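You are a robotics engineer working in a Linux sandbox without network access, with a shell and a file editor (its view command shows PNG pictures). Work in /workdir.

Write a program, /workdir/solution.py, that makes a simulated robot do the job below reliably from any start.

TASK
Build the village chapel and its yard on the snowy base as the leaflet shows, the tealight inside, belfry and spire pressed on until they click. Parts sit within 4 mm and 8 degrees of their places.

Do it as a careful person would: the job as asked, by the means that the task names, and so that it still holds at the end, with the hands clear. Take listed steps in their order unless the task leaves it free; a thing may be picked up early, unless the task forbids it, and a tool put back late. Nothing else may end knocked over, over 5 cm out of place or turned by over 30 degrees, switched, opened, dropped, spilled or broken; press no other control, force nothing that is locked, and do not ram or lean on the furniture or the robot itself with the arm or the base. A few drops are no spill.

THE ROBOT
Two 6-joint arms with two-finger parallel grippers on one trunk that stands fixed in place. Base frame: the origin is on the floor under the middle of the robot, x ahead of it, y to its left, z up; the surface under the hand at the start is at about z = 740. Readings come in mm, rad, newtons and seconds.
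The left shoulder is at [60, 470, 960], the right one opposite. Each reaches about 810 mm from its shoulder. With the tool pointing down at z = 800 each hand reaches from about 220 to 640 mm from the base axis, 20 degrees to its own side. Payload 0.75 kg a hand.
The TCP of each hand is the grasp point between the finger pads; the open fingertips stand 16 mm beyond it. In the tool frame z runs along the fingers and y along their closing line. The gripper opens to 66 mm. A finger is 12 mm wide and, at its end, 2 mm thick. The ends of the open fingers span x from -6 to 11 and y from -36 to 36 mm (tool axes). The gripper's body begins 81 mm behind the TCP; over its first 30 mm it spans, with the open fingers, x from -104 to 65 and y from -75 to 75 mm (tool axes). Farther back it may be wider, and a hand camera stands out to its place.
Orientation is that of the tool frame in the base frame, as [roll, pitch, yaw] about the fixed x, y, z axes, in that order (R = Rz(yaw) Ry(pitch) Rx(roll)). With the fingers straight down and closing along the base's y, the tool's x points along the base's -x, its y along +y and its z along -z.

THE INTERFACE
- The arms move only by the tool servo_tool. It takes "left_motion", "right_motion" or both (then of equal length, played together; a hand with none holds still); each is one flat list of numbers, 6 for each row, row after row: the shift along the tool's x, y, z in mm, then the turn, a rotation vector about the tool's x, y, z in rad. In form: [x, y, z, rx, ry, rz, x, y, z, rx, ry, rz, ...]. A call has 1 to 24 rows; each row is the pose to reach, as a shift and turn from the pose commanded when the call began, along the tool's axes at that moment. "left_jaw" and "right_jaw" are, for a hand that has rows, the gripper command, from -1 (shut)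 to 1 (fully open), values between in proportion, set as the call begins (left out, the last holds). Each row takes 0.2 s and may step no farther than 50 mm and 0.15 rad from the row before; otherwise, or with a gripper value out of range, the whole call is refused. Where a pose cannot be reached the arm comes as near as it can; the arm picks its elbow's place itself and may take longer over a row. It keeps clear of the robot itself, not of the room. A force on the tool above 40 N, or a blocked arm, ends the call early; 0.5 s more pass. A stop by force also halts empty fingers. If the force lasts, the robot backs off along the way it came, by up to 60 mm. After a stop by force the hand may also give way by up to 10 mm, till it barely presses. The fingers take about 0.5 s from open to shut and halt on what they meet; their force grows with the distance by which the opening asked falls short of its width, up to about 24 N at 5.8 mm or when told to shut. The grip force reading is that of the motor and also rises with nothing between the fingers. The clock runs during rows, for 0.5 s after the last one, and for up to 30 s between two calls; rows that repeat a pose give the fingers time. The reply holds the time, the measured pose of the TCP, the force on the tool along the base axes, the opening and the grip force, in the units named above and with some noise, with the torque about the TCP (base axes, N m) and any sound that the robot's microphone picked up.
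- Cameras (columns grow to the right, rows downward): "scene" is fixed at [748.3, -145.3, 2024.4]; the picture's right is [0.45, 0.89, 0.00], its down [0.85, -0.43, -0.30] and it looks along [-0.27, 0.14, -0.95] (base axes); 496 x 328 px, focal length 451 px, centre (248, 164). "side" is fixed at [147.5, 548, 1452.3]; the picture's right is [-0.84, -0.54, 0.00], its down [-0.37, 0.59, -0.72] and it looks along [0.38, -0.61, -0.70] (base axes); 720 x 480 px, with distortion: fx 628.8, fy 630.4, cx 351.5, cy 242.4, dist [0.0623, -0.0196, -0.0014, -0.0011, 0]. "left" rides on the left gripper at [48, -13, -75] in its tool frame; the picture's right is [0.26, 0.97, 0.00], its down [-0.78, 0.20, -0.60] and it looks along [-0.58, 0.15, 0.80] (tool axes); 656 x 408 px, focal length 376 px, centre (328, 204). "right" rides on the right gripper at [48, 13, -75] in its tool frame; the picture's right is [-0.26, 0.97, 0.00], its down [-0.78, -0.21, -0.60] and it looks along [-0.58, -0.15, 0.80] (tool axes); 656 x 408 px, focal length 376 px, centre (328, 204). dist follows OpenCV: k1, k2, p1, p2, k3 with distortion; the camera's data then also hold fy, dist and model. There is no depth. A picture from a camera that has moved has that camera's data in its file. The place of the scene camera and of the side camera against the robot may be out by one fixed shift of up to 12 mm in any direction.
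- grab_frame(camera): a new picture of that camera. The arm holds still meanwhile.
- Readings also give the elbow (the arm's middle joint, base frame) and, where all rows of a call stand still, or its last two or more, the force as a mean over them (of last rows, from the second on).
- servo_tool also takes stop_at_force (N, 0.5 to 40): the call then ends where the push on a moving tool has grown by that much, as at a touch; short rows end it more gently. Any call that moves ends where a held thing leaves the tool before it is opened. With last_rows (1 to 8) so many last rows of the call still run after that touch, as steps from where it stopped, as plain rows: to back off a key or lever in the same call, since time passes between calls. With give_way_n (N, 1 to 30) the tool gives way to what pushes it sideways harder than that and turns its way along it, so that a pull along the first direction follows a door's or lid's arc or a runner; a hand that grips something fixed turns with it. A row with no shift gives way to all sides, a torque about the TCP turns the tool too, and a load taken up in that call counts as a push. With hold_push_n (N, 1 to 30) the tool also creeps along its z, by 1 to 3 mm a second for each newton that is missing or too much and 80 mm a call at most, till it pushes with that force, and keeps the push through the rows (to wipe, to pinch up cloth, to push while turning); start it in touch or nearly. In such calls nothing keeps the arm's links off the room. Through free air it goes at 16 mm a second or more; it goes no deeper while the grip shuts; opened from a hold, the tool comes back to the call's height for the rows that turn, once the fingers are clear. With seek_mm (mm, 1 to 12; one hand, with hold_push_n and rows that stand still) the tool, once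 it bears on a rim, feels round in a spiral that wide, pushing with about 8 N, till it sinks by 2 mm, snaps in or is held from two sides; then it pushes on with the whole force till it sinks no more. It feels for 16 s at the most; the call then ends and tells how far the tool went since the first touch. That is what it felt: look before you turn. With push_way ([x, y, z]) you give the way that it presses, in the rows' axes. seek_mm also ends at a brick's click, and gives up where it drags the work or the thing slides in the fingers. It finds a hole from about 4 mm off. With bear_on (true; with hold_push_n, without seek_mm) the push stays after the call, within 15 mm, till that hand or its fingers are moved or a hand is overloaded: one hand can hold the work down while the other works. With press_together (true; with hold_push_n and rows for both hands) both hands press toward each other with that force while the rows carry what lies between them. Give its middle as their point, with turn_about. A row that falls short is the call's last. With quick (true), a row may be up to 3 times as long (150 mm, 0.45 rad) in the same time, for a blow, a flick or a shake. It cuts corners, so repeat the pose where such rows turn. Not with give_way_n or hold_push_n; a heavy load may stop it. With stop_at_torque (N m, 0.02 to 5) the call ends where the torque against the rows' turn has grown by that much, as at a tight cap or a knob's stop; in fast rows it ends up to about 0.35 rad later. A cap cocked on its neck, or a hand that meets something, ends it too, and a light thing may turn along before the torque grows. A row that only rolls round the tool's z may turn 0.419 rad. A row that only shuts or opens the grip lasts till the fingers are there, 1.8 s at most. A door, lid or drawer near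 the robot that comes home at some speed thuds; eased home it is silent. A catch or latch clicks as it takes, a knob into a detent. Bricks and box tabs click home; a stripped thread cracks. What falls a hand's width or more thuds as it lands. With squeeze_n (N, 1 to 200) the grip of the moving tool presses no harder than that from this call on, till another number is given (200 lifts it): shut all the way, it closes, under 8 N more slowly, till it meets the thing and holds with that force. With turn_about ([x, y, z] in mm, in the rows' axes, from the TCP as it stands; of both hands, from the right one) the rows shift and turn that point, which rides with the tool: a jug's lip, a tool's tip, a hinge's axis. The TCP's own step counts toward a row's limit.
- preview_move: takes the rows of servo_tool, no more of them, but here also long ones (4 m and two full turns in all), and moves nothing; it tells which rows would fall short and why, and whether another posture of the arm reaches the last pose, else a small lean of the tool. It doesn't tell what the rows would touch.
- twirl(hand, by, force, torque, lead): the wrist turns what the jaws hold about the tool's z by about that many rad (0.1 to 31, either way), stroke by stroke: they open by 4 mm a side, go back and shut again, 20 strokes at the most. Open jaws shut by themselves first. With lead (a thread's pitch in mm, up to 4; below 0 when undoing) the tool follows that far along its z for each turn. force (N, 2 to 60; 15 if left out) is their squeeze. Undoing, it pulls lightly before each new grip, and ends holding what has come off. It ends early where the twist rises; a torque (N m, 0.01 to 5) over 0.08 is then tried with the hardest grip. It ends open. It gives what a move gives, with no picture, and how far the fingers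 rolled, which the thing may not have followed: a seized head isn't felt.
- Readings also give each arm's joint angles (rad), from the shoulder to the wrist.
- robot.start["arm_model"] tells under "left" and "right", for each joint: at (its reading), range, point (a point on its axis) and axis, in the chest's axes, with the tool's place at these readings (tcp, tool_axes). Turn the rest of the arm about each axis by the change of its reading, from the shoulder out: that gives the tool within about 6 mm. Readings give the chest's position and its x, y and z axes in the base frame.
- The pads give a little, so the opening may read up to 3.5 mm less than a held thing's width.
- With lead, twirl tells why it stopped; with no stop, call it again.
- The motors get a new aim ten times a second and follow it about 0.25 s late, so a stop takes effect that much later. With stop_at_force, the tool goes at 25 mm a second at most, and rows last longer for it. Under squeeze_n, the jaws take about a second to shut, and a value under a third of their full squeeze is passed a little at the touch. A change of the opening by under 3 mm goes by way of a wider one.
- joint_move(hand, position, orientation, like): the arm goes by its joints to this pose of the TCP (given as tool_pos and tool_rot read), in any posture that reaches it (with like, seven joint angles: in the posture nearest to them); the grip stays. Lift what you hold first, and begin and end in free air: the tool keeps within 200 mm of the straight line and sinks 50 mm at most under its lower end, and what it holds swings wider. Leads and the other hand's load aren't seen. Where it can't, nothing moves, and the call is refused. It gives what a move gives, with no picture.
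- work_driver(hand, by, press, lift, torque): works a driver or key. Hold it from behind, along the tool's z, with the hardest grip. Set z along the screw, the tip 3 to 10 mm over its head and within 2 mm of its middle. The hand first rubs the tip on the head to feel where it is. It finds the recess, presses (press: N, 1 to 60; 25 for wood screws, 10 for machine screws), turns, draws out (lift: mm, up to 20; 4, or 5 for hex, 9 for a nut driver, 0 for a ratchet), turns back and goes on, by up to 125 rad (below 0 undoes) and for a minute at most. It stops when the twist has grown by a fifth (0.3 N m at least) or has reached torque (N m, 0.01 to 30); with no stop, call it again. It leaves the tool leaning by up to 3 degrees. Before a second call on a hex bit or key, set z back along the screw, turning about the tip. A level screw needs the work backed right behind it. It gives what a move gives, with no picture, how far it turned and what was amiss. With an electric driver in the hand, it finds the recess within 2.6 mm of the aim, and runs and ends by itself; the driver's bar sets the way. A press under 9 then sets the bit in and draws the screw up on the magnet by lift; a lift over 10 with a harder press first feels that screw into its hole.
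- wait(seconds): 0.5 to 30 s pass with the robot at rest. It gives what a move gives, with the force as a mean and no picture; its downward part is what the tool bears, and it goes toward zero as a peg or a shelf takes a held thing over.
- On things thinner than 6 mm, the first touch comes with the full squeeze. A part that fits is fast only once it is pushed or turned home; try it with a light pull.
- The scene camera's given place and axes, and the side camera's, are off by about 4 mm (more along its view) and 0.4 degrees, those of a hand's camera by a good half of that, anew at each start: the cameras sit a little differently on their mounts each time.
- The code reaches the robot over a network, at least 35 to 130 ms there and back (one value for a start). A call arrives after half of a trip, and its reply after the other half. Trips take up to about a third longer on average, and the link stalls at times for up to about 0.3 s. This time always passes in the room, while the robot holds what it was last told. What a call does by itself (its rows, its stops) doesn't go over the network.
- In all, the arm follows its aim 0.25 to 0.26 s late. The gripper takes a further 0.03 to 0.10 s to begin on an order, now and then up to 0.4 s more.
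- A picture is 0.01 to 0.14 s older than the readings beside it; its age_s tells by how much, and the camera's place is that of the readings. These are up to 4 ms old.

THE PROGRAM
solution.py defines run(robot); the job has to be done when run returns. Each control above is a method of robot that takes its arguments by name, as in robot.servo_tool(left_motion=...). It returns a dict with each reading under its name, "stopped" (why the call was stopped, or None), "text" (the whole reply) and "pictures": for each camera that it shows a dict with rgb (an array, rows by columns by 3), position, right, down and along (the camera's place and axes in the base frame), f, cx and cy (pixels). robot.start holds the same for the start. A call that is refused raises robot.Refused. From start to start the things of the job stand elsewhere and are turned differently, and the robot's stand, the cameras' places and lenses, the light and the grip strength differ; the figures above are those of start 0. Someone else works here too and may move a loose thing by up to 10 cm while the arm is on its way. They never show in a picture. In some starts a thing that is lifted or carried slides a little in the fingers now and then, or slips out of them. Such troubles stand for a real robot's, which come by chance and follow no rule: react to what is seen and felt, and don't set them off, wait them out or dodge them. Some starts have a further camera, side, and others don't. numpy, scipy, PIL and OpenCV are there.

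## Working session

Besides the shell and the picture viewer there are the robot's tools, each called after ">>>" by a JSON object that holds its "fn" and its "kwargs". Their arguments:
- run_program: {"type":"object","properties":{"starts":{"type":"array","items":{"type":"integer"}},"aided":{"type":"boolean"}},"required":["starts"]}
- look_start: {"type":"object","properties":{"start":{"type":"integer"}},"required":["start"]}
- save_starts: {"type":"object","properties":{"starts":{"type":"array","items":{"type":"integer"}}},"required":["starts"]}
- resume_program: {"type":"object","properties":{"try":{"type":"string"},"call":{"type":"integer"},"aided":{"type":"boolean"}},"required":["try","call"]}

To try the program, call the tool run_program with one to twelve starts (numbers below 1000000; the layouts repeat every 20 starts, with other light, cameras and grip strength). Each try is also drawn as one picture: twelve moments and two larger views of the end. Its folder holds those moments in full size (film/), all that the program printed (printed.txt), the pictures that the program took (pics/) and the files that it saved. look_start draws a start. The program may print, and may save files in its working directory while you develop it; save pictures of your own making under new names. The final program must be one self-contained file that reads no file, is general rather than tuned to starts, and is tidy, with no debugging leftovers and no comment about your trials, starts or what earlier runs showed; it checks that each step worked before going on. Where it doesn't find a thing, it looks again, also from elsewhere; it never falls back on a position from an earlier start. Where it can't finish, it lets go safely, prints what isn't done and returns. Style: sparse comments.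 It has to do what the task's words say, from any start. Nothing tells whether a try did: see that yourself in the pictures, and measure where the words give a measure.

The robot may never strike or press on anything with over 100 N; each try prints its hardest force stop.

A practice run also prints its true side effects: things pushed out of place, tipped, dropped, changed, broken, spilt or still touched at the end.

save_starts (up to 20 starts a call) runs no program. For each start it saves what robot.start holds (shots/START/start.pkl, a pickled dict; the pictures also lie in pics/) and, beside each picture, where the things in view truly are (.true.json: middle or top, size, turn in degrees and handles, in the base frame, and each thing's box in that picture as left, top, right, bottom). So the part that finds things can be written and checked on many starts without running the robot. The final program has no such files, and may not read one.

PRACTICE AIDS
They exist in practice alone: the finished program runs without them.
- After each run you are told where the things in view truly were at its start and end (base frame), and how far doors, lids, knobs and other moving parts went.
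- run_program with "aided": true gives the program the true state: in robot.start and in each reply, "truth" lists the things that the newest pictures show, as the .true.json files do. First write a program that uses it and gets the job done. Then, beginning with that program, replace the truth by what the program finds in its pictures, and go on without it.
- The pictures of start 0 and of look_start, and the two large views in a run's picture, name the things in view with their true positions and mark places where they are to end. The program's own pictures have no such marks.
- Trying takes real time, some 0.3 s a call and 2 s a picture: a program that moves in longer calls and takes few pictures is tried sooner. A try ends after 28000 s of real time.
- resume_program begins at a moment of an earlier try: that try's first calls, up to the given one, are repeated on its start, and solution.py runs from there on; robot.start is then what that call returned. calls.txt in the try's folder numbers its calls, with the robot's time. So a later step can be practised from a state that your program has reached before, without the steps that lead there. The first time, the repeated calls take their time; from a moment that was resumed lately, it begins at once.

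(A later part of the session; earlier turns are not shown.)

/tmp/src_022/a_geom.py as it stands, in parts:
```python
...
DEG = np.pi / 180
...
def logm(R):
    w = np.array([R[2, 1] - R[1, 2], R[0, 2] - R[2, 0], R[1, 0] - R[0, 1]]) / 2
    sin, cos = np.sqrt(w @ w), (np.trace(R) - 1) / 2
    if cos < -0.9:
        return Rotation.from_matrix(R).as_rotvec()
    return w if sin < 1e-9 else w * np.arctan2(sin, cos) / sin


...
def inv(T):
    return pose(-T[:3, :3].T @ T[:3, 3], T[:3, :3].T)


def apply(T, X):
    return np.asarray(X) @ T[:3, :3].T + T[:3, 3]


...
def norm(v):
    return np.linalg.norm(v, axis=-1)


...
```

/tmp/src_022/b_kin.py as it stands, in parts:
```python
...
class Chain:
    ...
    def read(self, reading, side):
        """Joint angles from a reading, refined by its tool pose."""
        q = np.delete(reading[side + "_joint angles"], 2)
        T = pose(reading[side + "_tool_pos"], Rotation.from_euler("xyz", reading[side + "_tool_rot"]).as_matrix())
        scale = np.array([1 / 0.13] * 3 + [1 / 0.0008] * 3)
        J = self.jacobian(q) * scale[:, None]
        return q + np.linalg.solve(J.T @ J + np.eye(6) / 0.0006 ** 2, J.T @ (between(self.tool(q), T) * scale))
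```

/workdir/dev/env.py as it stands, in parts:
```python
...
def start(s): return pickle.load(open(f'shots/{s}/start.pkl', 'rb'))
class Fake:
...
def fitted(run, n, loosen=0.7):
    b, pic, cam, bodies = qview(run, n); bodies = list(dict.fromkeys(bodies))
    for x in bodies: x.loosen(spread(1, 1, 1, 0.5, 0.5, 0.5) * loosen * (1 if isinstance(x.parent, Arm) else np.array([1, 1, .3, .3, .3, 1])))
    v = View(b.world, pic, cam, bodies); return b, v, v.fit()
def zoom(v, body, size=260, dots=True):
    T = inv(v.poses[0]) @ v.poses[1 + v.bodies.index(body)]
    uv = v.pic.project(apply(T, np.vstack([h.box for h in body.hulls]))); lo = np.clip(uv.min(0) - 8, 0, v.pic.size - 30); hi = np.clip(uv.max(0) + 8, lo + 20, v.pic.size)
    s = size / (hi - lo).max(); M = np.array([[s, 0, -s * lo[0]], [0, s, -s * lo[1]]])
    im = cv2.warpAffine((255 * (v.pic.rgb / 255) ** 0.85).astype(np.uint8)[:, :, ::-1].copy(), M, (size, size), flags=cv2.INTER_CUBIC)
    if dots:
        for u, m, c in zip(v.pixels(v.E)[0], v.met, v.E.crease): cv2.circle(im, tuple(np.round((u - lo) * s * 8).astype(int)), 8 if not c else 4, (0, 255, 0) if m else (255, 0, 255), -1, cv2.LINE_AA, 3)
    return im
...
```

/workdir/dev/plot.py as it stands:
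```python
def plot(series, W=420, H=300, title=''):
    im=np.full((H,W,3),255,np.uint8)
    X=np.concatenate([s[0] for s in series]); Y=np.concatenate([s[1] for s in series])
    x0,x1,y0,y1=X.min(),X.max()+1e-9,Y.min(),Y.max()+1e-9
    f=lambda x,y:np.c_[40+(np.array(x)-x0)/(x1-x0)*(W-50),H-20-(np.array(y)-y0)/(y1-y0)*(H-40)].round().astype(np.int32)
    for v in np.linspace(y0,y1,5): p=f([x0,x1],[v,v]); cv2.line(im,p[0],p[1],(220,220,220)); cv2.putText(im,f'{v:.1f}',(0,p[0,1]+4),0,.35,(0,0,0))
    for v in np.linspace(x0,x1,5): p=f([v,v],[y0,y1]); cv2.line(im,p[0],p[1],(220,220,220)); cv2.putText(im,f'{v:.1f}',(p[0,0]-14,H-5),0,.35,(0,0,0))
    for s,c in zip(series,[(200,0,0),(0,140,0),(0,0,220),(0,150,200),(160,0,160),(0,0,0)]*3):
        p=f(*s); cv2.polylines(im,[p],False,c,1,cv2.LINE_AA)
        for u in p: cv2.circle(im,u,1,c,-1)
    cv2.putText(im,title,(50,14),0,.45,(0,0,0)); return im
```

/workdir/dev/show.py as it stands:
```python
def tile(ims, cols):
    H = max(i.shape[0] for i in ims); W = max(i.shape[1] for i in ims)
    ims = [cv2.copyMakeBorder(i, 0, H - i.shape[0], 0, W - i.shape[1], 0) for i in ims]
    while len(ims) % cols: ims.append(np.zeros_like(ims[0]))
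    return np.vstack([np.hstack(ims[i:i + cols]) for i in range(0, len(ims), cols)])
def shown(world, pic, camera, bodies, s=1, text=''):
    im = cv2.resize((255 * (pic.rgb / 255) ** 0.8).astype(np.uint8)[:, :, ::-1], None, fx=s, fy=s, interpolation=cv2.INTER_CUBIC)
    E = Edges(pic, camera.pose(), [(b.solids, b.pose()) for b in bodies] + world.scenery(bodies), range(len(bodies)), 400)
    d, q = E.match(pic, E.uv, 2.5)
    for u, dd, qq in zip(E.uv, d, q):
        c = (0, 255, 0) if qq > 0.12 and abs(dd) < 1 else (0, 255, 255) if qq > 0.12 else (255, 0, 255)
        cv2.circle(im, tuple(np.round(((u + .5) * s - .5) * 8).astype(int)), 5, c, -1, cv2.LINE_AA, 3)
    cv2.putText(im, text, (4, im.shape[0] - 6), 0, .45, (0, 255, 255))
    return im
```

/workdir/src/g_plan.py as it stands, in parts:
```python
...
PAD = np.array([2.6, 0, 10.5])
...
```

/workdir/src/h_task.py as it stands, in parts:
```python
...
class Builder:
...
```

```bash
cd /workdir; awk '/PLAN tall/{f=1} /PLACED tall/{f=0} f' runs/027_start25/log.txt | cut -c1-175 | head -90
```

```text
[427 536s] PLAN tall tree right 1.26 [0, 225] [ 0.  0. 23.] 15.0
[428 538s]   move right True at [ 353.4 -167.7  868.8] miss [1.75 1.12 2.47] dq [ 2. -4. -6. -4. -1.  1.] F [ 4.4  1.5 -1.2] gap 66.2
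[429 539s]   view 429_0 right tall tree:83/120 strip:22/30 |u| 0.3 moved [ 0.05 -0.39  0.07  0.02 -0.1   0.07]
[429 540s] PLAN tall tree right 1.26 [195, 225] [ 0.  0. 23.] 15.0
[430 542s]   move right True at [ 311.1 -186.3  812.6] miss [-1.26  0.27 -1.19] dq [ 2.  4. -1.  2.  4.  3.] F [0.3 1.2 2.1] gap 52.1
[431 543s]   view 431_0 right tall tree:45/75 strip:12/15 |u| 0.4 moved [-0.15 -0.35  0.01  0.15 -0.04 -0.  ]
[432 544s]   move right True at [ 312.9 -186.7  791.2] miss [ 0.78 -0.25  0.44] dq [-1. -1. -0. -1. -0.  3.] F [0.1 0.4 1.8] gap 52.1
[433 544s]   move right True at [ 311.9 -186.4  787.3] miss [-0.16  0.09 -0.41] dq [ 2.  1. -1. -5.  0. 11.] F [-0.5 -0.3  1.8] gap 52.1
[434 545s]   move right True at [ 311.5 -187.5  779.1] miss [-0.56 -1.05  0.34] dq [-1. -2.  2. -4.  2.  4.] F [0.5 0.8 1.7] gap 52.1
[435 546s]   view 435_0 right tall tree:44/103 |u| 0.5 moved [ 0.11 -0.21  0.04  0.18 -0.   -0.02]
[437 548s]   move right True at [ 313.1 -187.3  795.8] miss [0.9  0.17 2.62] dq [-2. -5. -4. -4.  9.  2.] F [ 0.2 -1.8 -4.3] gap 35.1
[438 549s]   move right True at [ 313.8 -186.9  820.4] miss [0.71 0.41 2.6 ] dq [-0. -7.  0. -1.  1.  0.] F [-0.3  0.1 -3. ] gap 35.1
[439 552s]   move right True at [ 523.  -115.2  814.4] miss [-1.51 -1.51 -3.61] dq [-0.  2.  9. -1. -2.  3.] F [-7.4 -4.5  0.1] gap 35.1
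[440 553s]   view 440_0 right tall tree:24/102 base:37/41 |u| 1.3 moved [-0.84 -1.59  0.66 -0.22  0.97  0.01]
[440 553s]   view 440_1 right base:37/38 |u| 0.4 moved [-0.03  0.26  0.07  0.01 -0.01 -0.05]
[440 554s]   view 440_2 right tall tree:22/59 base:37/47 |u| 0.8 moved [-0.68 -1.25 -1.71 -0.4  -5.5   0.39]
[440 554s]   view 440_3 right base:37/38 |u| 0.2 moved [-0.01  0.01  0.04  0.   -0.01 -0.02]
[440 554s]   view 440_4 right tall tree:34/92 base:38/40 |u| 0.4 moved [-1.94 -1.58  0.72 -1.06  0.14  0.25]
[440 554s]   view 440_5 right base:38/38 |u| 0.1 moved [-0.02  0.    0.04 -0.   -0.01 -0.01]
[441 556s]   move right True at [ 525.2 -112.1  805.2] miss [0.59 1.63 2.25] dq [-0. -2. -3.  7. -1. -1.] F [1.1 0.8 1. ] gap 35.1
[442 559s]   move left True at [393.4  -1.4 899.5] miss [-1.45  1.64 -8.29] dq [ 0. 12.  4. -2.  2.  7.] F [-3.8  4.4  1.4] gap 65.9
[443 560s]   view 443_0 left tall tree:90/108 base:177/177 |u| 0.5 moved [ 0.53  0.51  0.67  1.32 -2.4  -0.15]
[444 561s]   move right True at [ 526.8 -113.3  797.8] miss [ 1.86  0.88 -0.05] dq [ -0.   9. -17.  -0.   5.  -2.] F [-8.3 -5.2  0.3] gap 35.1
[446 562s]   view 445_0 left tall tree:83/106 base:168/168 |u| 0.9 moved [-0.26  0.14 -0.27 -0.04  0.07 -0.03]
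[446 563s]   view 446_0 right tall tree:25/81 base:17/27 |u| 0.7 moved [-1.07 -0.62  1.    0.17 -0.37  0.01]
[446 563s]   view 446_1 right base:17/23 |u| 0.3 moved [ 0.09  0.04  0.06 -0.   -0.01  0.01]
[447 564s]   move right True at [ 525.4 -114.   793.4] miss [ 0.58  0.4  -0.98] dq [-0.  6. -9.  1.  3.  1.] F [ 7.9  4.7 -1.5] gap 35.1
[447 564s] peck 0 [-0.2   0.66 11.53 -0.04  0.03 -0.04]
[448 565s]   move right True at [ 525.1 -114.6  791.8] miss [ 0.25 -0.22  2.94] dq [-2. -7.  6.  5. -1. -2.] F [-2.7 -2.7  8.8] gap 35.1
[449 567s]   move right True at [ 525.5 -113.8  793.7] miss [ 0.65  0.56 -0.65] dq [ 1.  5. -8. -1.  2. -1.] F [-8.7 -4.1  1.2] gap 35.1
[449 567s] peck 1 [-0.27  0.84 11.85  0.1  -0.05  0.11]
[450 568s]   move right True at [ 525.1 -113.9  791.8] miss [0.25 0.45 2.93] dq [-3. -3. -1. 12.  4. -2.] F [3.5 1.  9. ] gap 35.1
[451 569s]   move right True at [ 525.7 -114.3  795.7] miss [0.8  0.06 1.28] dq [-0. -1. -2. -1. -0. -2.] F [-2.  -2.2  1.9] gap 35.1
[453 571s]   view 452_0 left tall tree:92/106 base:169/169 |u| 0.4 moved [ 0.11 -0.15  0.14  0.13 -0.07 -0.01]
[453 571s]   view 453_0 right tall tree:21/81 base:20/28 |u| 1.0 moved [-0.86 -0.47  0.81  0.34 -0.46 -0.01]
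[453 571s]   view 453_1 right base:20/27 |u| 0.9 moved [-0.33  0.16 -0.06  0.02  0.03 -0.  ]
[453 571s] peck 2 [ 0.32  0.74 13.94  0.33 -0.1   0.11]
[454 573s]   move right True at [ 525.1 -113.7  792.3] miss [0.17 0.76 3.53] dq [ 0. -7.  2.  3.  1. -0.] F [-1.1 -0.9  5.9] gap 35.1
[455 574s]   move right True at [ 525.5 -114.5  794.4] miss [ 0.59 -0.07  0.08] dq [-1.  3. -5.  0.  3. -3.] F [-5.5 -3.4  1.1] gap 35.1
[455 574s] peck 3 [ 0.25  0.55 12.58  0.05  0.03  0.14]
[456 575s]   move right True at [ 525.3 -114.3  792. ] miss [0.32 0.1  3.26] dq [-1. -5. -1.  4.  5.  1.] F [ 5.   0.1 13.1] gap 35.1
[457 576s]   move right True at [ 525.  -113.2  794.9] miss [0.07 1.19 0.64] dq [ 2.  0. -3. -1. -0. -2.] F [-8.  -5.3  0.4] gap 35.1
[457 576s] peck 4 [-1.08  0.56 13.13  0.22 -0.01  0.24]
[458 577s]   move right True at [ 524.6 -114.   791.9] miss [-0.4   0.43  3.13] dq [-3. -6.  5. 13.  2. -1.] F [ 1.9 -0.2  9.9] gap 35.1
[459 579s]   move right True at [ 524.3 -114.   793. ] miss [-0.62  0.42 -1.24] dq [ 1. -0.  5.  0. -5. -3.] F [-0.1  0.9  0.2] gap 35.1
[461 580s]   view 460_0 left tall tree:85/105 base:158/158 |u| 0.7 moved [-0.09  0.08 -0.15  0.09 -0.06 -0.01]
[461 580s]   view 461_0 right tall tree:35/88 base:21/22 |u| 0.7 moved [ 0.77  0.52 -0.74 -0.51  0.75  0.03]
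[461 580s]   view 461_1 right base:20/25 |u| 0.4 moved [ 0.13 -0.03  0.04 -0.   -0.02  0.01]
[461 580s] peck 5 [-0.58 -0.52 11.22  0.11 -0.05  0.17]
[462 582s]   move right True at [ 525.7 -113.9  792.2] miss [0.63 0.46 3.41] dq [-2. -6.  2.  6. -0. -0.] F [-8.7 -4.3  2.1] gap 35.1
[463 583s]   move right True at [ 526.  -114.6  796.8] miss [ 0.93 -0.3   2.56] dq [-1. -3. -3. -1.  3. -3.] F [-4.2 -2.   1.5] gap 35.1
[463 583s] peck 6 [ 0.59  0.89 15.05  0.21  0.02  0.16]
[464 584s]   move right True at [ 524.9 -114.9  791.9] miss [-0.2  -0.53  3.16] dq [-2. -7.  5.  4.  3. -0.] F [-7.7 -6.5  5.8] gap 35.1
[465 585s]   move right True at [ 526.5 -114.4  794.2] miss [ 1.39 -0.1  -0.1 ] dq [-1.  2. -5. -2. -2. -4.] F [-7.8 -3.8  0.5] gap 35.1
[465 585s] peck 7 [ 0.59  1.43 12.39  0.3  -0.05  0.16]
[466 586s]   move right True at [ 525.6 -114.1  791.7] miss [0.53 0.26 2.99] dq [-4. -4. -0. 13.  3. -5.] F [ 5.7  0.8 13. ] gap 35.1
[467 588s]   move right True at [ 525.2 -113.7  796.4] miss [0.16 0.68 2.18] dq [ 1. -3. -0.  1.  1. -3.] F [-3.8 -1.7  1.6] gap 35.1
[469 589s]   view 468_0 left tall tree:81/108 base:169/169 |u| 0.7 moved [ 0.07 -0.19  0.23  0.08  0.06 -0.02]
[469 589s]   view 469_0 right tall tree:18/81 base:19/27 |u| 0.5 moved [-0.62 -0.4   0.62  0.25 -0.36 -0.01]
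[469 589s]   view 469_1 right base:19/27 |u| 0.1 moved [-0.04  0.02  0.    0.    0.    0.01]
[469 589s] peck 8 [-0.68  0.52 14.79  0.26  0.15  0.2 ]
[470 590s]   move right True at [ 525.4 -113.7  792.1] miss [0.36 0.72 3.41] dq [ 0. -7.  2.  1. -0. -4.] F [ 0.5 -0.5  6.7] gap 35.1
[471 592s]   move right True at [ 524.8 -114.2  792. ] miss [-0.24  0.23 -2.14] dq [-2.  1.  7.  7. -8. -4.] F [3.2 0.2 7.4] gap 35.1
[471 592s] peck 9 [-0.5  -0.14 10.41 -0.01  0.38 -0.12]
[472 593s]   move right True at [ 524.9 -114.   792.2] miss [-0.16  0.39  3.54] dq [-1. -8.  4.  5.  1. -0.] F [-5.2 -3.6  6.5] gap 35.1
[473 594s]   move right True at [ 524.9 -114.4  792.1] miss [-0.11 -0.01 -2.07] dq [ -1.  -4.  15.   4. -16.  -7.] F [5.3 1.8 7.7] gap 35.1
[473 594s] peck 10 [-0.13  0.06 10.44  0.3   0.21  0.03]
[474 596s]   move right True at [ 525.  -114.2  792.2] miss [-0.05  0.21  3.53] dq [-0. -7.  3.  2.  3. -1.] F [-7.2 -3.6  3. ] gap 35.1
[475 597s]   move right True at [ 526.  -113.7  796.7] miss [1.01 0.69 2.51] dq [-1. -4. -1.  3. -1. -6.] F [ 0.3 -0.4  1.9] gap 35.1
[477 598s]   view 476_0 left tall tree:83/102 base:170/170 |u| 0.3 moved [ 0.09 -0.03  0.06  0.05 -0.04 -0.  ]
[477 598s]   view 477_0 right tall tree:19/81 base:18/27 |u| 0.6 moved [-0.59 -0.36  0.6   0.24 -0.34  0.02]
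[477 598s]   view 477_1 right base:18/27 |u| 0.3 moved [-0.06  0.13  0.01  0.01  0.   -0.  ]
[477 598s] peck 11 [-0.48  1.27 15.07  0.42  0.21  0.2 ]
[478 600s]   move right True at [ 525.4 -114.4  792. ] miss [0.22 0.06 3.39] dq [-0. -6.  0.  0.  4.  0.] F [-0.8 -0.9  7. ] gap 35.1
[479 601s]   move right True at [ 526.  -114.   796.3] miss [0.81 0.47 2.21] dq [-1. -5.  2.  2. -4. -5.] F [1.8 0.5 1.1] gap 35.1
[479 601s] peck 12 [-0.27  1.12 14.72  0.39  0.2   0.16]
[480 602s]   move right True at [ 524.6 -114.7  792.2] miss [-0.6  -0.27  3.57] dq [-0. -9.  7.  2.  2. -2.] F [-2.1 -2.7  5.2] gap 35.1
[481 603s]   move right True at [ 525.3 -114.   796.1] miss [0.13 0.46 1.94] dq [-0. -1. -3.  3.  4. -4.] F [-3.1 -2.7  1. ] gap 35.1
[481 603s] peck 13 [-0.48  0.3  14.46  0.08  0.19  0.21]
[482 604s]   move right True at [ 524.8 -114.6  791.9] miss [-0.39 -0.15  3.28] dq [-2. -9.  8.  7.  0. -0.] F [ 6.9  2.  12.6] gap 35.1
[483 605s]   move right True at [ 526.1 -114.7  797.2] miss [ 0.93 -0.21  3.08] dq [-1. -3. -4.  1.  5. -2.] F [-1.4  0.5  0.9] gap 35.1
[485 607s]   view 484_0 left tall tree:83/103 base:168/168 |u| 0.7 moved [-0.14  0.03 -0.16  0.05  0.04  0.  ]
[485 607s]   view 485_0 right tall tree:20/81 base:21/29 |u| 0.5 moved [-0.54 -0.34  0.52  0.22 -0.32  0.01]
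[485 607s]   view 485_1 right base:21/29 |u| 0.2 moved [-0.07 -0.02 -0.    0.    0.   -0.01]
[485 607s] peck 14 [ 0.56  0.72 15.6   0.19  0.12  0.09]
[486 609s]   move right True at [ 525.2 -114.7  791.9] miss [-0.15 -0.37  3.25] dq [-1. -5.  0.  1.  6.  1.] F [-8.1 -6.1  6.5] gap 35.1
[487 610s]   move right True at [ 522.3 -115.9  796. ] miss [-2.98 -1.57 -5.61] dq [-0. 12. -3.  1. 12.  5.] F [ 0.3  0.4 -3.3] gap 35.1
[488 614s]   move left True at [ 389.6 -109.7  827.4] miss [-0.02 -0.89  1.14] dq [  1.   3. -10.   3.   7.   1.] F [-2.2  5.3  1.8] gap 65.9
[489 615s]   view 489_0 left tall tree:28/57 base:125/129 |u| 1.0 moved [-0.12 -0.57  0.11  0.08 -0.19  0.01]
[490 615s]   move right True at [ 522.7 -116.2  794.1] miss [-2.73 -1.58 -3.33] dq [ 1.  2.  8. -2.  4. -1.] F [ 9.1  6.3 -1.4] gap 35.1
```

```bash
cd /workdir; cat > dev/t1.py <<'E'
exec(open('dev/env.py').read())
ims=[]
for run,n in (('027_start25',452),('027_start25',453),('027_start25',489),('027_start25',440)):
    b,v,sh = fitted(run,n,0.3); t=b.world['tall tree']
    ims += [zoom(v,t,480,True)]
cv2.imwrite('view/m.png', tile(ims,4))
E
python dev/t1.py; ls runs/027_start25/v | grep -i "045[0-3]"
```

```text
0452_0.jpg
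0452_0.pkl
0453_0.jpg
0453_0.pkl
0453_1.jpg
0453_1.pkl
```

View /workdir/view/m.png

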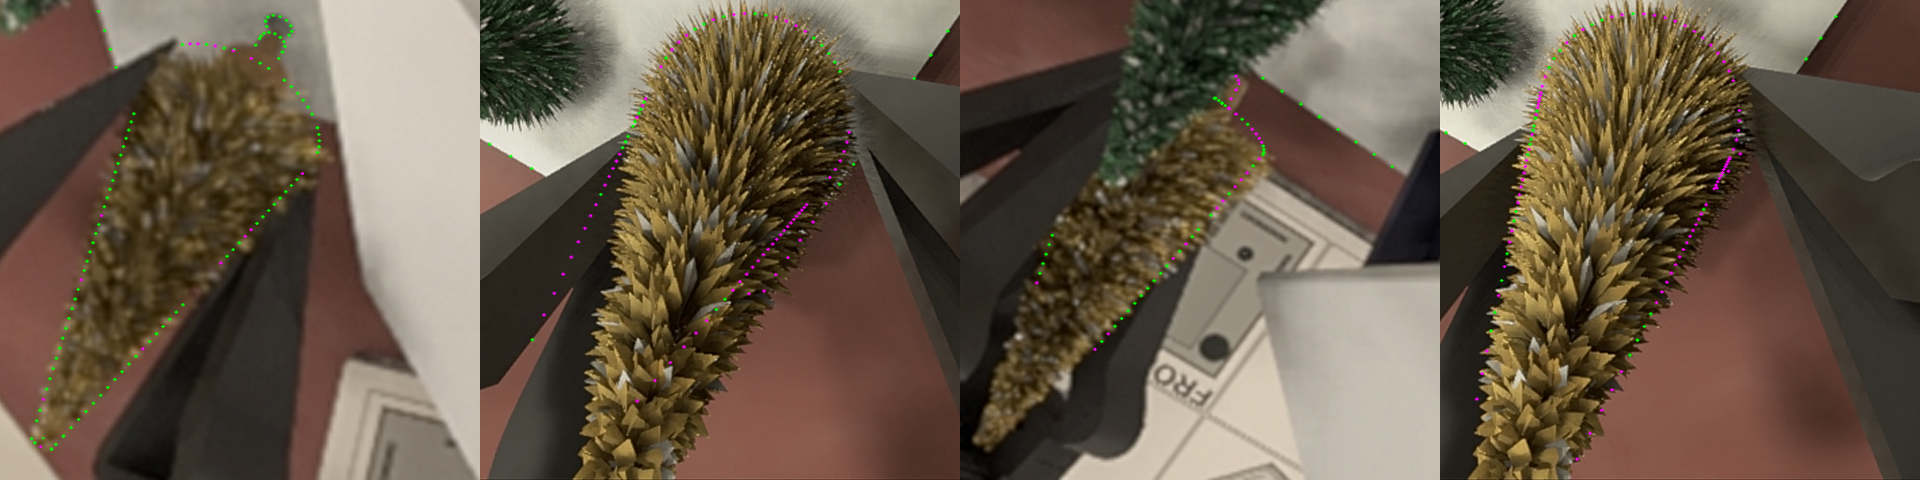

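```bash
cd /workdir; cat dev/holds.py; python dev/holds.py 022 023 027 2>&1 | tail -40
```

```text
import sys,re,glob
want=sys.argv[2:]
for d in sorted(glob.glob(f'runs/{sys.argv[1]}*'), key=lambda d:(d[:8],int(d.split('start')[1]))):
    name=None; rows={}
    for l in open(d+'/log.txt'):
        m=re.match(r'\[(\d+) (\d+)s\] (.*)',l)
        if not m: continue
        n,t,x=m.groups()
        p=re.match(r'PLAN (.*) (left|right) .* (\S+)$',x)
        if p: name,side=p[1],p[2]; rows[name]=dict(side=side,tilt=p[3],g=[],mv=None); opened=None
        elif name and x.startswith('  move '+side):
            g=float(x.split('gap')[1]); r=rows[name]; r['g'].append(g)
        elif name and x.startswith('  view') and side in x and ' base' in x+' ' and rows[name]['mv'] is None and name in x and 'moved' in x:
            rows[name]['mv']=x.split('moved')[1]
    for name,r in rows.items():
        if any(w in name for w in want):
            g=r['g']; lo=[a for a in g if a<min(g)+6 or a<33]
            print(d[9:],name,r['side'][0],r['tilt'],lo[:4],lo[-1:],r['mv'])
```

```bash
cd /workdir; cat > dev/slides.py <<'E'
"""for each carry: change of the part's pose in the hand between the lift and the last view before release"""
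exec(open('dev/env.py').read())
b = Builder(Fake(start(0)))
for d in sorted(sum((glob.glob(f'runs/{a}*') for a in sys.argv[1:]),[]), key=lambda d:(d[:8],int(d.split('start')[1]))):
    rec = {}
    for f in sorted(glob.glob(d + '/v/*_0.pkl')):
        s = pickle.load(open(f, 'rb'))['state']
        for x in s['frames']:
            if 'name' in x and x['name'] != 'camera' and x['parent'] is not None and 'q' in s['frames'][x['parent']]:
                rec.setdefault(x['name'], []).append((int(f[-10:-6]), x['T']))
    out = []
    for name, L in rec.items():
        T0 = L[0][1]; T1 = L[min(3, len(L) - 1)][1]
        pad = apply(inv(T0), PAD); dp = apply(T1, pad) - PAD; dr = logm(T1[:3, :3] @ T0[:3, :3].T) / DEG
        if norm(dp) > 2.0 or norm(dr) > 3: out.append(f'{name}@{L[0][0]} {dp.round(1)} {dr.round(0)}')
    print(d[5:], ' | '.join(out))
E
python dev/slides.py 022 023 027
```

```text
022_start0 spire@316 [1.2 1.6 0.3] [ 1.  1. -0.] | fence 1@508 [ 0.3 -0.  -2.2] [0. 0. 1.]
022_start2 window gable@121 [ 1.3  0.1 -1.8] [-0. -0. -0.]
022_start3 tree 2@380 [-0.5 -0.3 -3. ] [-0. -0. -0.]
022_start5 lantern@483 [-0.8 -1.  -2. ] [ 2. -1. -0.]
022_start6 tealight@83 [ 0.6 -2.6 -0.5] [ 0. -1.  0.] | wall 1@194 [1.5 1.5 0.1] [-0.  0. -0.]
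022_start7 tealight@56 [ 0.1 -2.2 -0.9] [ 1.  1. -0.] | tall tree@465 [-1.  -0.2 -1.7] [ 0. -2. -0.] | lantern@499 [-4.2 -0.5 -2. ] [-1.  1.  0.]
023_start8 tealight@39 [ 0.9 -1.6 -0.8] [-0. -1.  0.] | wall 1@155 [ 0.4 -0.6  0.1] [-0.  5.  0.] | wall 2@215 [ 0.8 -0.8  7.7] [-1. -7.  0.] | belfry@287 [ 0.4  2.  -0.5] [-0.  0. -0.] | fence 4@620 [1.  0.3 2.9] [ 0.  2. -0.]
023_start9 door gable@100 [0.8 0.1 2.4] [-0.  1. -0.]
023_start10 door gable@72 [-0.3 -0.1 -2.2] [-0. -0.  0.]
023_start11 
023_start12 window gable@121 [-0.8 -0.  -2.1] [ 0. -0. -0.] | tree 2@415 [ 0.2  1.8 -1. ] [2. 0. 0.]
023_start13 lantern@500 [-0.3  0.  -0.1] [ 3. -0. -1.]
023_start14 belfry@321 [1.  0.1 0.4] [ 0.  4. -0.] | tree 1@440 [-1.7 -0.  -3.2] [-1. -1.  0.]
023_start15 tree 2@435 [1.2 0.6 2.1] [-0. -1. -0.] | fence 4@679 [0.6 0.  2.2] [-0.  0.  0.]
023_start16 
023_start17 door gable@90 [ 1.8 -1.1  1.9] [-0. -0.  0.] | window gable@123 [ 0.6 -0.5 -2.1] [0. 0. 0.] | wall 1@156 [-0.3 -0.6 -0.2] [-0.  5.  0.]
023_start18 
023_start19 tealight@53 [-0.5 -2.  -0.1] [ 1.  0. -0.] | spire@301 [-0.4 -2.4 -0.8] [-1.  0.  0.] | lantern@527 [-1.5 -0.6 -1.4] [-1.  0.  0.] | fence 3@699 [-4.1 -0.1  2.1] [2. 7. 0.]
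027_start20 door gable@92 [ 0.6 -0.9 -2.4] [-0.  0.  1.] | window gable@126 [ 6.9 -0.6  4.2] [-0. 13.  0.] | wall 1@157 [ 0.1 -1.  -1. ] [0. 5. 0.] | fence 1@595 [ 2.9  0.7 -2.6] [-0.  1.  0.] | fence 2@628 [ 0.1  0.1 -0.2] [-2. -3.  1.] | fence 4@720 [2.1 0.4 6.3] [-2. -5. -0.]
027_start21 tall tree@434 [-0.5  0.8 -2.3] [-1.  5.  0.] | fence 1@548 [ 0.2  1.  -1.9] [ 0. -0.  0.] | fence 2@581 [ 0.3 -0.4 -3. ] [ 0. -0.  0.]
027_start22 door gable@86 [ 0.3  0.4 -2.9] [ 0.  0. -1.] | tall tree@412 [-0.8 -0.  -2.1] [1. 2. 0.] | lantern@477 [-3.7  1.1 -2.8] [ 0.  0. -0.] | fence 4@642 [0.5 0.4 9.4] [-0. -6. -1.]
027_start23 belfry@284 [ 0.8 -1.8 -1.1] [-0. -0.  0.] | lantern@466 [-0.7 -0.3 -3.2] [-1. -1.  0.]
027_start24 tealight@38 [-0.9 -0.4  2.2] [-0.  0. -0.] | spire@339 [ 0.1 -0.3 -2.4] [2. 1. 1.]
027_start25 
027_start26 fence 1@594 [ 0.4  0.3 -2.4] [ 0. -0.  0.] | fence 2@627 [ 0.5  0.1 -2. ] [ 1.  0. -0.]
027_start30 snowman@452 [-1.   1.6 -1. ] [ 2.  2. -0.] | fence 1@486 [2.7 0.4 2.6] [ 0. -3.  1.]
027_start34 tree 1@393 [ 2.  -0.1 -2.2] [-0.  0. -0.] | tall tree@463 [ 1.6 -0.9 -1.8] [2. 1. 0.]
027_start36 window gable@108 [-2.5  2.9 -1.6] [-0.  0.  1.] | belfry@260 [ 0.5 -2.  -2.4] [-0.  0. -0.] | tree 1@329 [ 1.2 -0.4 -1.7] [-1. -3.  0.] | tall tree@397 [ 0.9 -0.7 -4. ] [1. 0. 0.]
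027_start37 door gable@90 [-0.1  0.6 -2.5] [-0.  0.  0.] | wall 1@155 [ 9.  -0.1  8.4] [0. 1. 0.] | belfry@336 [ 1.2 -0.9  1.5] [ 0. -1. -0.]
027_start38 window gable@155 [-0.1  0.9 -2.1] [-0. -0. -0.]
```

```bash
cd /workdir; p(){ awk -v a="PLAN $2" -v b="PLACED $2" 'index($0,a){f=1} index($0,b){f=0} f' runs/027_start$1/log.txt | grep -A1 "peck" | grep -v "^--" | paste - - | sed -E 's/\[[0-9]+ [0-9]+s\]//g; s/move (left|right) True at \[[^]]*\]//; s/gap.*//; s/ +/ /g' | cut -c1-150; }; echo; p 26 "wall 1"; echo; p 37 "wall 2"; echo; p 34 "door gable"; echo; p 20 "tree 1"
```

```text
 peck 0 [-0.65 -0.97 72.86 -0.33 0.04 -0.28]	 miss [ 0.36 -0.59 6.22] dq [ 0. -11. 4. -1. -3. 5.] F [0.8 0.6 1.5] 
 peck 1 [ 0.02 -2.48 75.45 -0.55 0.05 -0.26]	 miss [-0.07 -0.75 2.51] dq [-0. -5. 1. 3. -3. 0.] F [ 1.1 -1.6 0.8] 
 peck 2 [ 0.21 -0.5 70.89 -0.2 0.07 -0.13]	 miss [0.92 0.07 2.4 ] dq [-1. -1. -6. 1. 2. -2.] F [0.4 0.6 1.7] 
 peck 3 [ 0.63 -0.61 74.89 -0.3 0. 0.15]	 miss [-0.39 0.38 -0.02] dq [-0. -7. 13. 1. -7. 3.] F [ 2.7 -2.9 0.2] 
 peck 0 [ 0.29 -1.08 44.87 -0.36 -0.05 0.04]	 miss [ 0.55 -1.18 5.17] dq [-0. -6. -5. 3. 1. 0.] F [-0.3 -1.8 1.1] 
 peck 1 [ 0.72 -1.97 43.9 -0.23 0.04 0.09]	 miss [ 0.2 -1.63 1.54] dq [-0. -0. -6. 5. -3. -3.] F [ 1.2 -2.6 2.5] 
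 peck 0 [ 1.15 -2.87 42.5 -0.67 -0.23 0.03]	 miss [ 0.68 -1.15 3.33] dq [ -0. 6. -23. 5. 12. -7.] F [-2.6 2.1 1. ] 
 peck 1 [ 0.16 -0.69 36.07 -0.07 0.08 0.16]	 miss [ 1.22 -1.08 2.61] dq [-2. -2. -6. 5. -3. -5.] F [ 0.1 -2.4 1.7] 
 peck 2 [ 1.13 -0.28 36.32 -0.68 -0.31 0.04]	 miss [ 0.96 -1.24 6.6 ] dq [-0. -9. -1. -2. -2. 7.] F [-3.9 7. -0.2] 
 peck 3 [ 0.52 -1.76 38.15 -0.49 -0.18 0.25]	 miss [ 0.75 -1.41 1.18] dq [ -0. 5. -14. 2. 2. 3.] F [-1.9 4.2 1.9] 
 peck 0 [-0.05 0.81 69.04 0.11 0.02 0.13]	 miss [-0.16 0.31 -1.04] dq [-0. 5. -9. 4. 7. -2.] F [-0.3 1.4 1.1] 
 peck 0 [ 0.57 0.2 38.85 0.03 -0.02 -0.06]	 miss [0.62 0.03 1.85] dq [-1. -4. 3. -1. -3. 10.] F [ 0.6 -1.1 1.2] 
 peck 1 [ 0.96 -0.42 40.83 -0.37 -0.08 0.26]	 miss [ 0.26 -0.25 -1.31] dq [-1. 5. -7. 3. 1. -4.] F [-1.9 3.7 0.9] 
 peck 0 [ 0.21 0.38 35.89 -0.08 -0.01 0.07]	 miss [-0.03 0.1 0.67] dq [-0. -2. 0. 2. 1. 7.] F [-1.5 2.5 1.3] 

 peck 0 [-0.33 0.64 71.4 0.03 0.18 -0.19]	 miss [-0.41 -0.29 -0.72] dq [ 1. -4. 11. -2. -8. 2.] F [ 5.7 -6.1 0.5] 
 peck 0 [ 0.31 -0.73 42.21 -0.14 -0.18 -0.11]	 miss [-0.37 -0.04 -0.43] dq [ 0. -5. 12. -1. -9. 5.] F [ 1.8 -2.1 1.1] 
 peck 0 [ 0.4 -0.46 34.31 -0.24 -0.18 0.05]	 miss [-0.04 -0.16 1.07] dq [ 0. -7. 11. -2. -8. 5.] F [ 1.9 -1.6 1. ] 
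 peck 0 [ 0.3 -0.12 73.79 0.25 0.19 -0.03]	 miss [ 0.52 0.22 -0.52] dq [ -0. 11. -20. -0. 13. -9.] F [ 6.2 -6.6 -1. ] 
 peck 0 [-0.43 1.79 42.87 0.14 0.34 0.2 ]	 miss [0.52 0.4 4.41] dq [-2. -6. -3. 4. 5. -2.] F [ 2.9 -2.7 4.3] 
 peck 1 [-0.31 1.28 41.2 0.07 0.27 -0.09]	 miss [0.46 1.07 2.16] dq [-2. -6. 4. 2. 0. 5.] F [ 3.2 -2.3 6. ] 
 peck 0 [ 0.29 0.44 38.98 0.12 0.1 -0.05]	 miss [0.79 0.55 2.83] dq [-1. -4. -0. -0. 1. 8.] F [ 4.8 -4.6 8.7] 
 peck 1 [-0.62 1.32 33.29 0.03 0.17 0.6 ]	 miss [0.52 0.66 4.72] dq [-1. -4. -8. 1. 11. 3.] F [ 2.4 -1. 2. ] 
 peck 2 [-0.45 0.42 37.77 0.63 0.31 0.06]	 miss [ 1.04 -0.79 1.77] dq [ -0. 7. -19. 1. 10. 6.] F [ 2.8 -3.3 7.8] 
 peck 0 [-0.08 -0.28 72.6 -0.11 0. -0.11]	 miss [-0.61 -0.06 1.01] dq [-0. -3. 2. 3. 1. -2.] F [ 5.2 -5.7 0.9] 
 peck 0 [-0.37 -0.43 45.38 -0.42 -0.01 0.11]	 miss [ 0.56 -1.19 6.96] dq [ -1. -11. -1. 5. -1. 1.] F [ 1.1 -0.8 1.4] 
 peck 1 [-3.2 1.23 35.53 0.24 0.24 -0.2 ]	 miss [-1.91 1.02 -1.34] dq [ -0. -12. 26. 3. -12. 6.] F [ 2.4 -4. -0.1] 
 peck 0 [-1.05 1.24 31.9 -0.06 0.03 -0.24]	 miss [-1.17 0.61 1.81] dq [ -0. -15. 23. 2. -12. 2.] F [ 1.8 -1.5 1.8] 

 peck 0 [-0.47 -0.36 13.37 0.15 -0.1 0.01]	 miss [0.12 1.06 2.18] dq [-2. -5. 3. 1. 3. -2.] F [-7.5 5.4 -0.6] 
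 peck 1 [ 0.58 1.26 16.25 0.18 -0.32 0.28]	 miss [ 1.63 -0.45 6.68] dq [-1. -9. -4. 1. 1. 5.] F [ 1.3 -1.9 1.7] 
 peck 2 [-1.28 0.97 13.53 0.13 0.19 0.07]	 miss [ 0.1 -0.77 4.77] dq [ 1. -5. -6. -1. 6. 6.] F [ 1.7 -1.9 2.4] 
 peck 3 [-1.4 2.41 12.55 0.42 0.15 0.03]	 miss [ 0.61 -0.75 4.34] dq [ 1. -5. -4. -4. 2. 4.] F [ 0.3 -0.3 0.7] 
 peck 4 [-0.01 1.18 13.15 0.1 -0.14 0.32]	 miss [ 0.1 -0.76 3.71] dq [ 2. -5. -3. -4. 2. 9.] F [ 2.6 -2. 1.5] 
 peck 5 [ 1.85 0.94 15.58 0.2 -0.23 0.29]	 miss [ 0.32 -1.16 4.19] dq [ 1. -6. -2. -0. -0. 7.] F [ 2.2 -1.6 1.3] 
 peck 6 [ 0.24 2.36 17.29 0.41 0.08 0.33]	 miss [ 1.72 -0.23 4.88] dq [-1. -5. -6. -2. 2. 3.] F [ 1.5 -0.9 1.8] 
 peck 7 [ 0.4 1.45 13.28 0.24 -0.09 0.23]	 miss [ 1.7 -1.2 5.36] dq [-1. -4. -9. 1. 1. 0.] F [-2.9 2.5 0.2] 
 peck 8 [-1.01 -0.36 9.15 0.06 0.42 0.22]	 miss [ 0.73 -0.28 1.66] dq [ 1. 6. -17. -6. 13. 9.] F [-7.6 6.4 0. ] 
 peck 0 [ 0.41 0.98 14.42 0.06 -0.11 0.03]	 miss [-0.42 -1.12 3.45] dq [ 2. -2. -8. -2. 7. 7.] F [1.4 0.5 7.6] 
 peck 1 [-0.88 -0.67 11.91 -0.13 0.26 -0.1 ]	 miss [-0.3 0.16 1.82] dq [-0. -2. -3. 0. 6. 2.] F [1.5 0.5 2.3] 

 peck 0 [-0.42 0.96 12.38 -0.03 0.09 0.16]	 miss [ 1.25 -0.7 4.27] dq [-1. -5. -2. 5. 1. -3.] F [-2.2 1.4 6.5] 
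 peck 1 [ 1.07 1.4 12.12 0.3 -0.25 -0.01]	 miss [0.69 0.14 3.87] dq [ -2. -11. 10. 4. -5. -1.] F [-0.4 1.3 9.3] 
 peck 2 [ 0.23 1.81 14.76 0.22 -0.08 -0.03]	 miss [ 1.2 -0.08 4.26] dq [-2. -5. -3. 2. 3. 0.] F [-1.7 2. 6.4] 
 peck 3 [-2.76 0.13 11.38 0.02 0.29 -0.16]	 miss [ 1.23 -0.27 4.38] dq [-2. -5. -3. 3. 3. -4.] F [-7.7 5.8 4.4] 
 peck 4 [-0.02 1.84 11.24 0.27 0.04 -0.27]	 miss [ 1.58 -1.01 4.21] dq [ -2. 1. -16. 5. 10. -1.] F [-5.4 4.2 6.6] 
 peck 5 [-0.2 0.98 10.76 0.18 0.12 -0.01]	 miss [ 2.24 -0.78 4.13] dq [-2. -2. -9. 5. 1. 1.] F [-4.2 4.1 4.9] 
 peck 6 [-0.63 0.4 11.25 -0.11 0.23 -0.08]	 miss [ 0.85 -0.69 3.99] dq [-1. -5. -3. 5. 2. -6.] F [-2.3 2.7 6.8] 
 peck 7 [-1.06 0.17 11.6 -0.11 0.21 -0.06]	 miss [1.28 0.04 3.97] dq [-1. -7. 1. -0. -1. 1.] F [-1.3 2.2 7.5] 
 peck 8 [-0.1 1.66 11.05 0.47 -0.11 -0.09]	 miss [ 0.96 -0.39 4.01] dq [-1. -7. 1. 5. -1. -1.] F [-7.2 3.6 4.6] 
 peck 9 [ 0.14 1.12 14.61 0.17 -0.24 -0.1 ]	 miss [0.66 0.62 4. ] dq [-2. -6. -2. -0. 7. -3.] F [-7.2 6. 4.8] 
 peck 10 [-1.67 -0.02 11.41 0.04 0.02 -0.08]	 miss [ 1.98 -0.76 4.04] dq [ -1. -1. -11. 2. 4. -3.] F [1.3 0.2 1.4] 
 peck 11 [-1.98 0. 10.97 0.12 0.31 -0. ]	 miss [0.39 0.14 3.79] dq [-0. -9. 6. -0. -1. -0.] F [-7.1 5.6 4.4] 
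 peck 12 [ 2.05 2.33 13.04 0.55 -0.53 -0.19]	 miss [ 1.66 -1.62 3.78] dq [-1. -3. -4. 8. -3. -6.] F [-6.9 4.2 7.1] 
 peck 13 [ 0.69 1.42 10.82 0.22 -0.17 0.03]	 miss [ 1.77 -0.27 3.88] dq [ -1. -1. -10. -1. 6. -2.] F [-8.8 6. 7.1] 
 peck 14 [-0.62 0.77 10.74 0.03 0.28 0.07]	 miss [ 1.82 -0.58 3.44] dq [-1. -2. -6. 1. 1. 4.] F [ 0.9 0.3 10.5] 
 peck 0 [-1.28 -0.47 10.15 -0.11 0.15 -0.04]	 miss [-1.59 -0.72 0.36] dq [ 2. -1. 0. 2. 5. 0.] F [-10. 6.2 2.1] 
```

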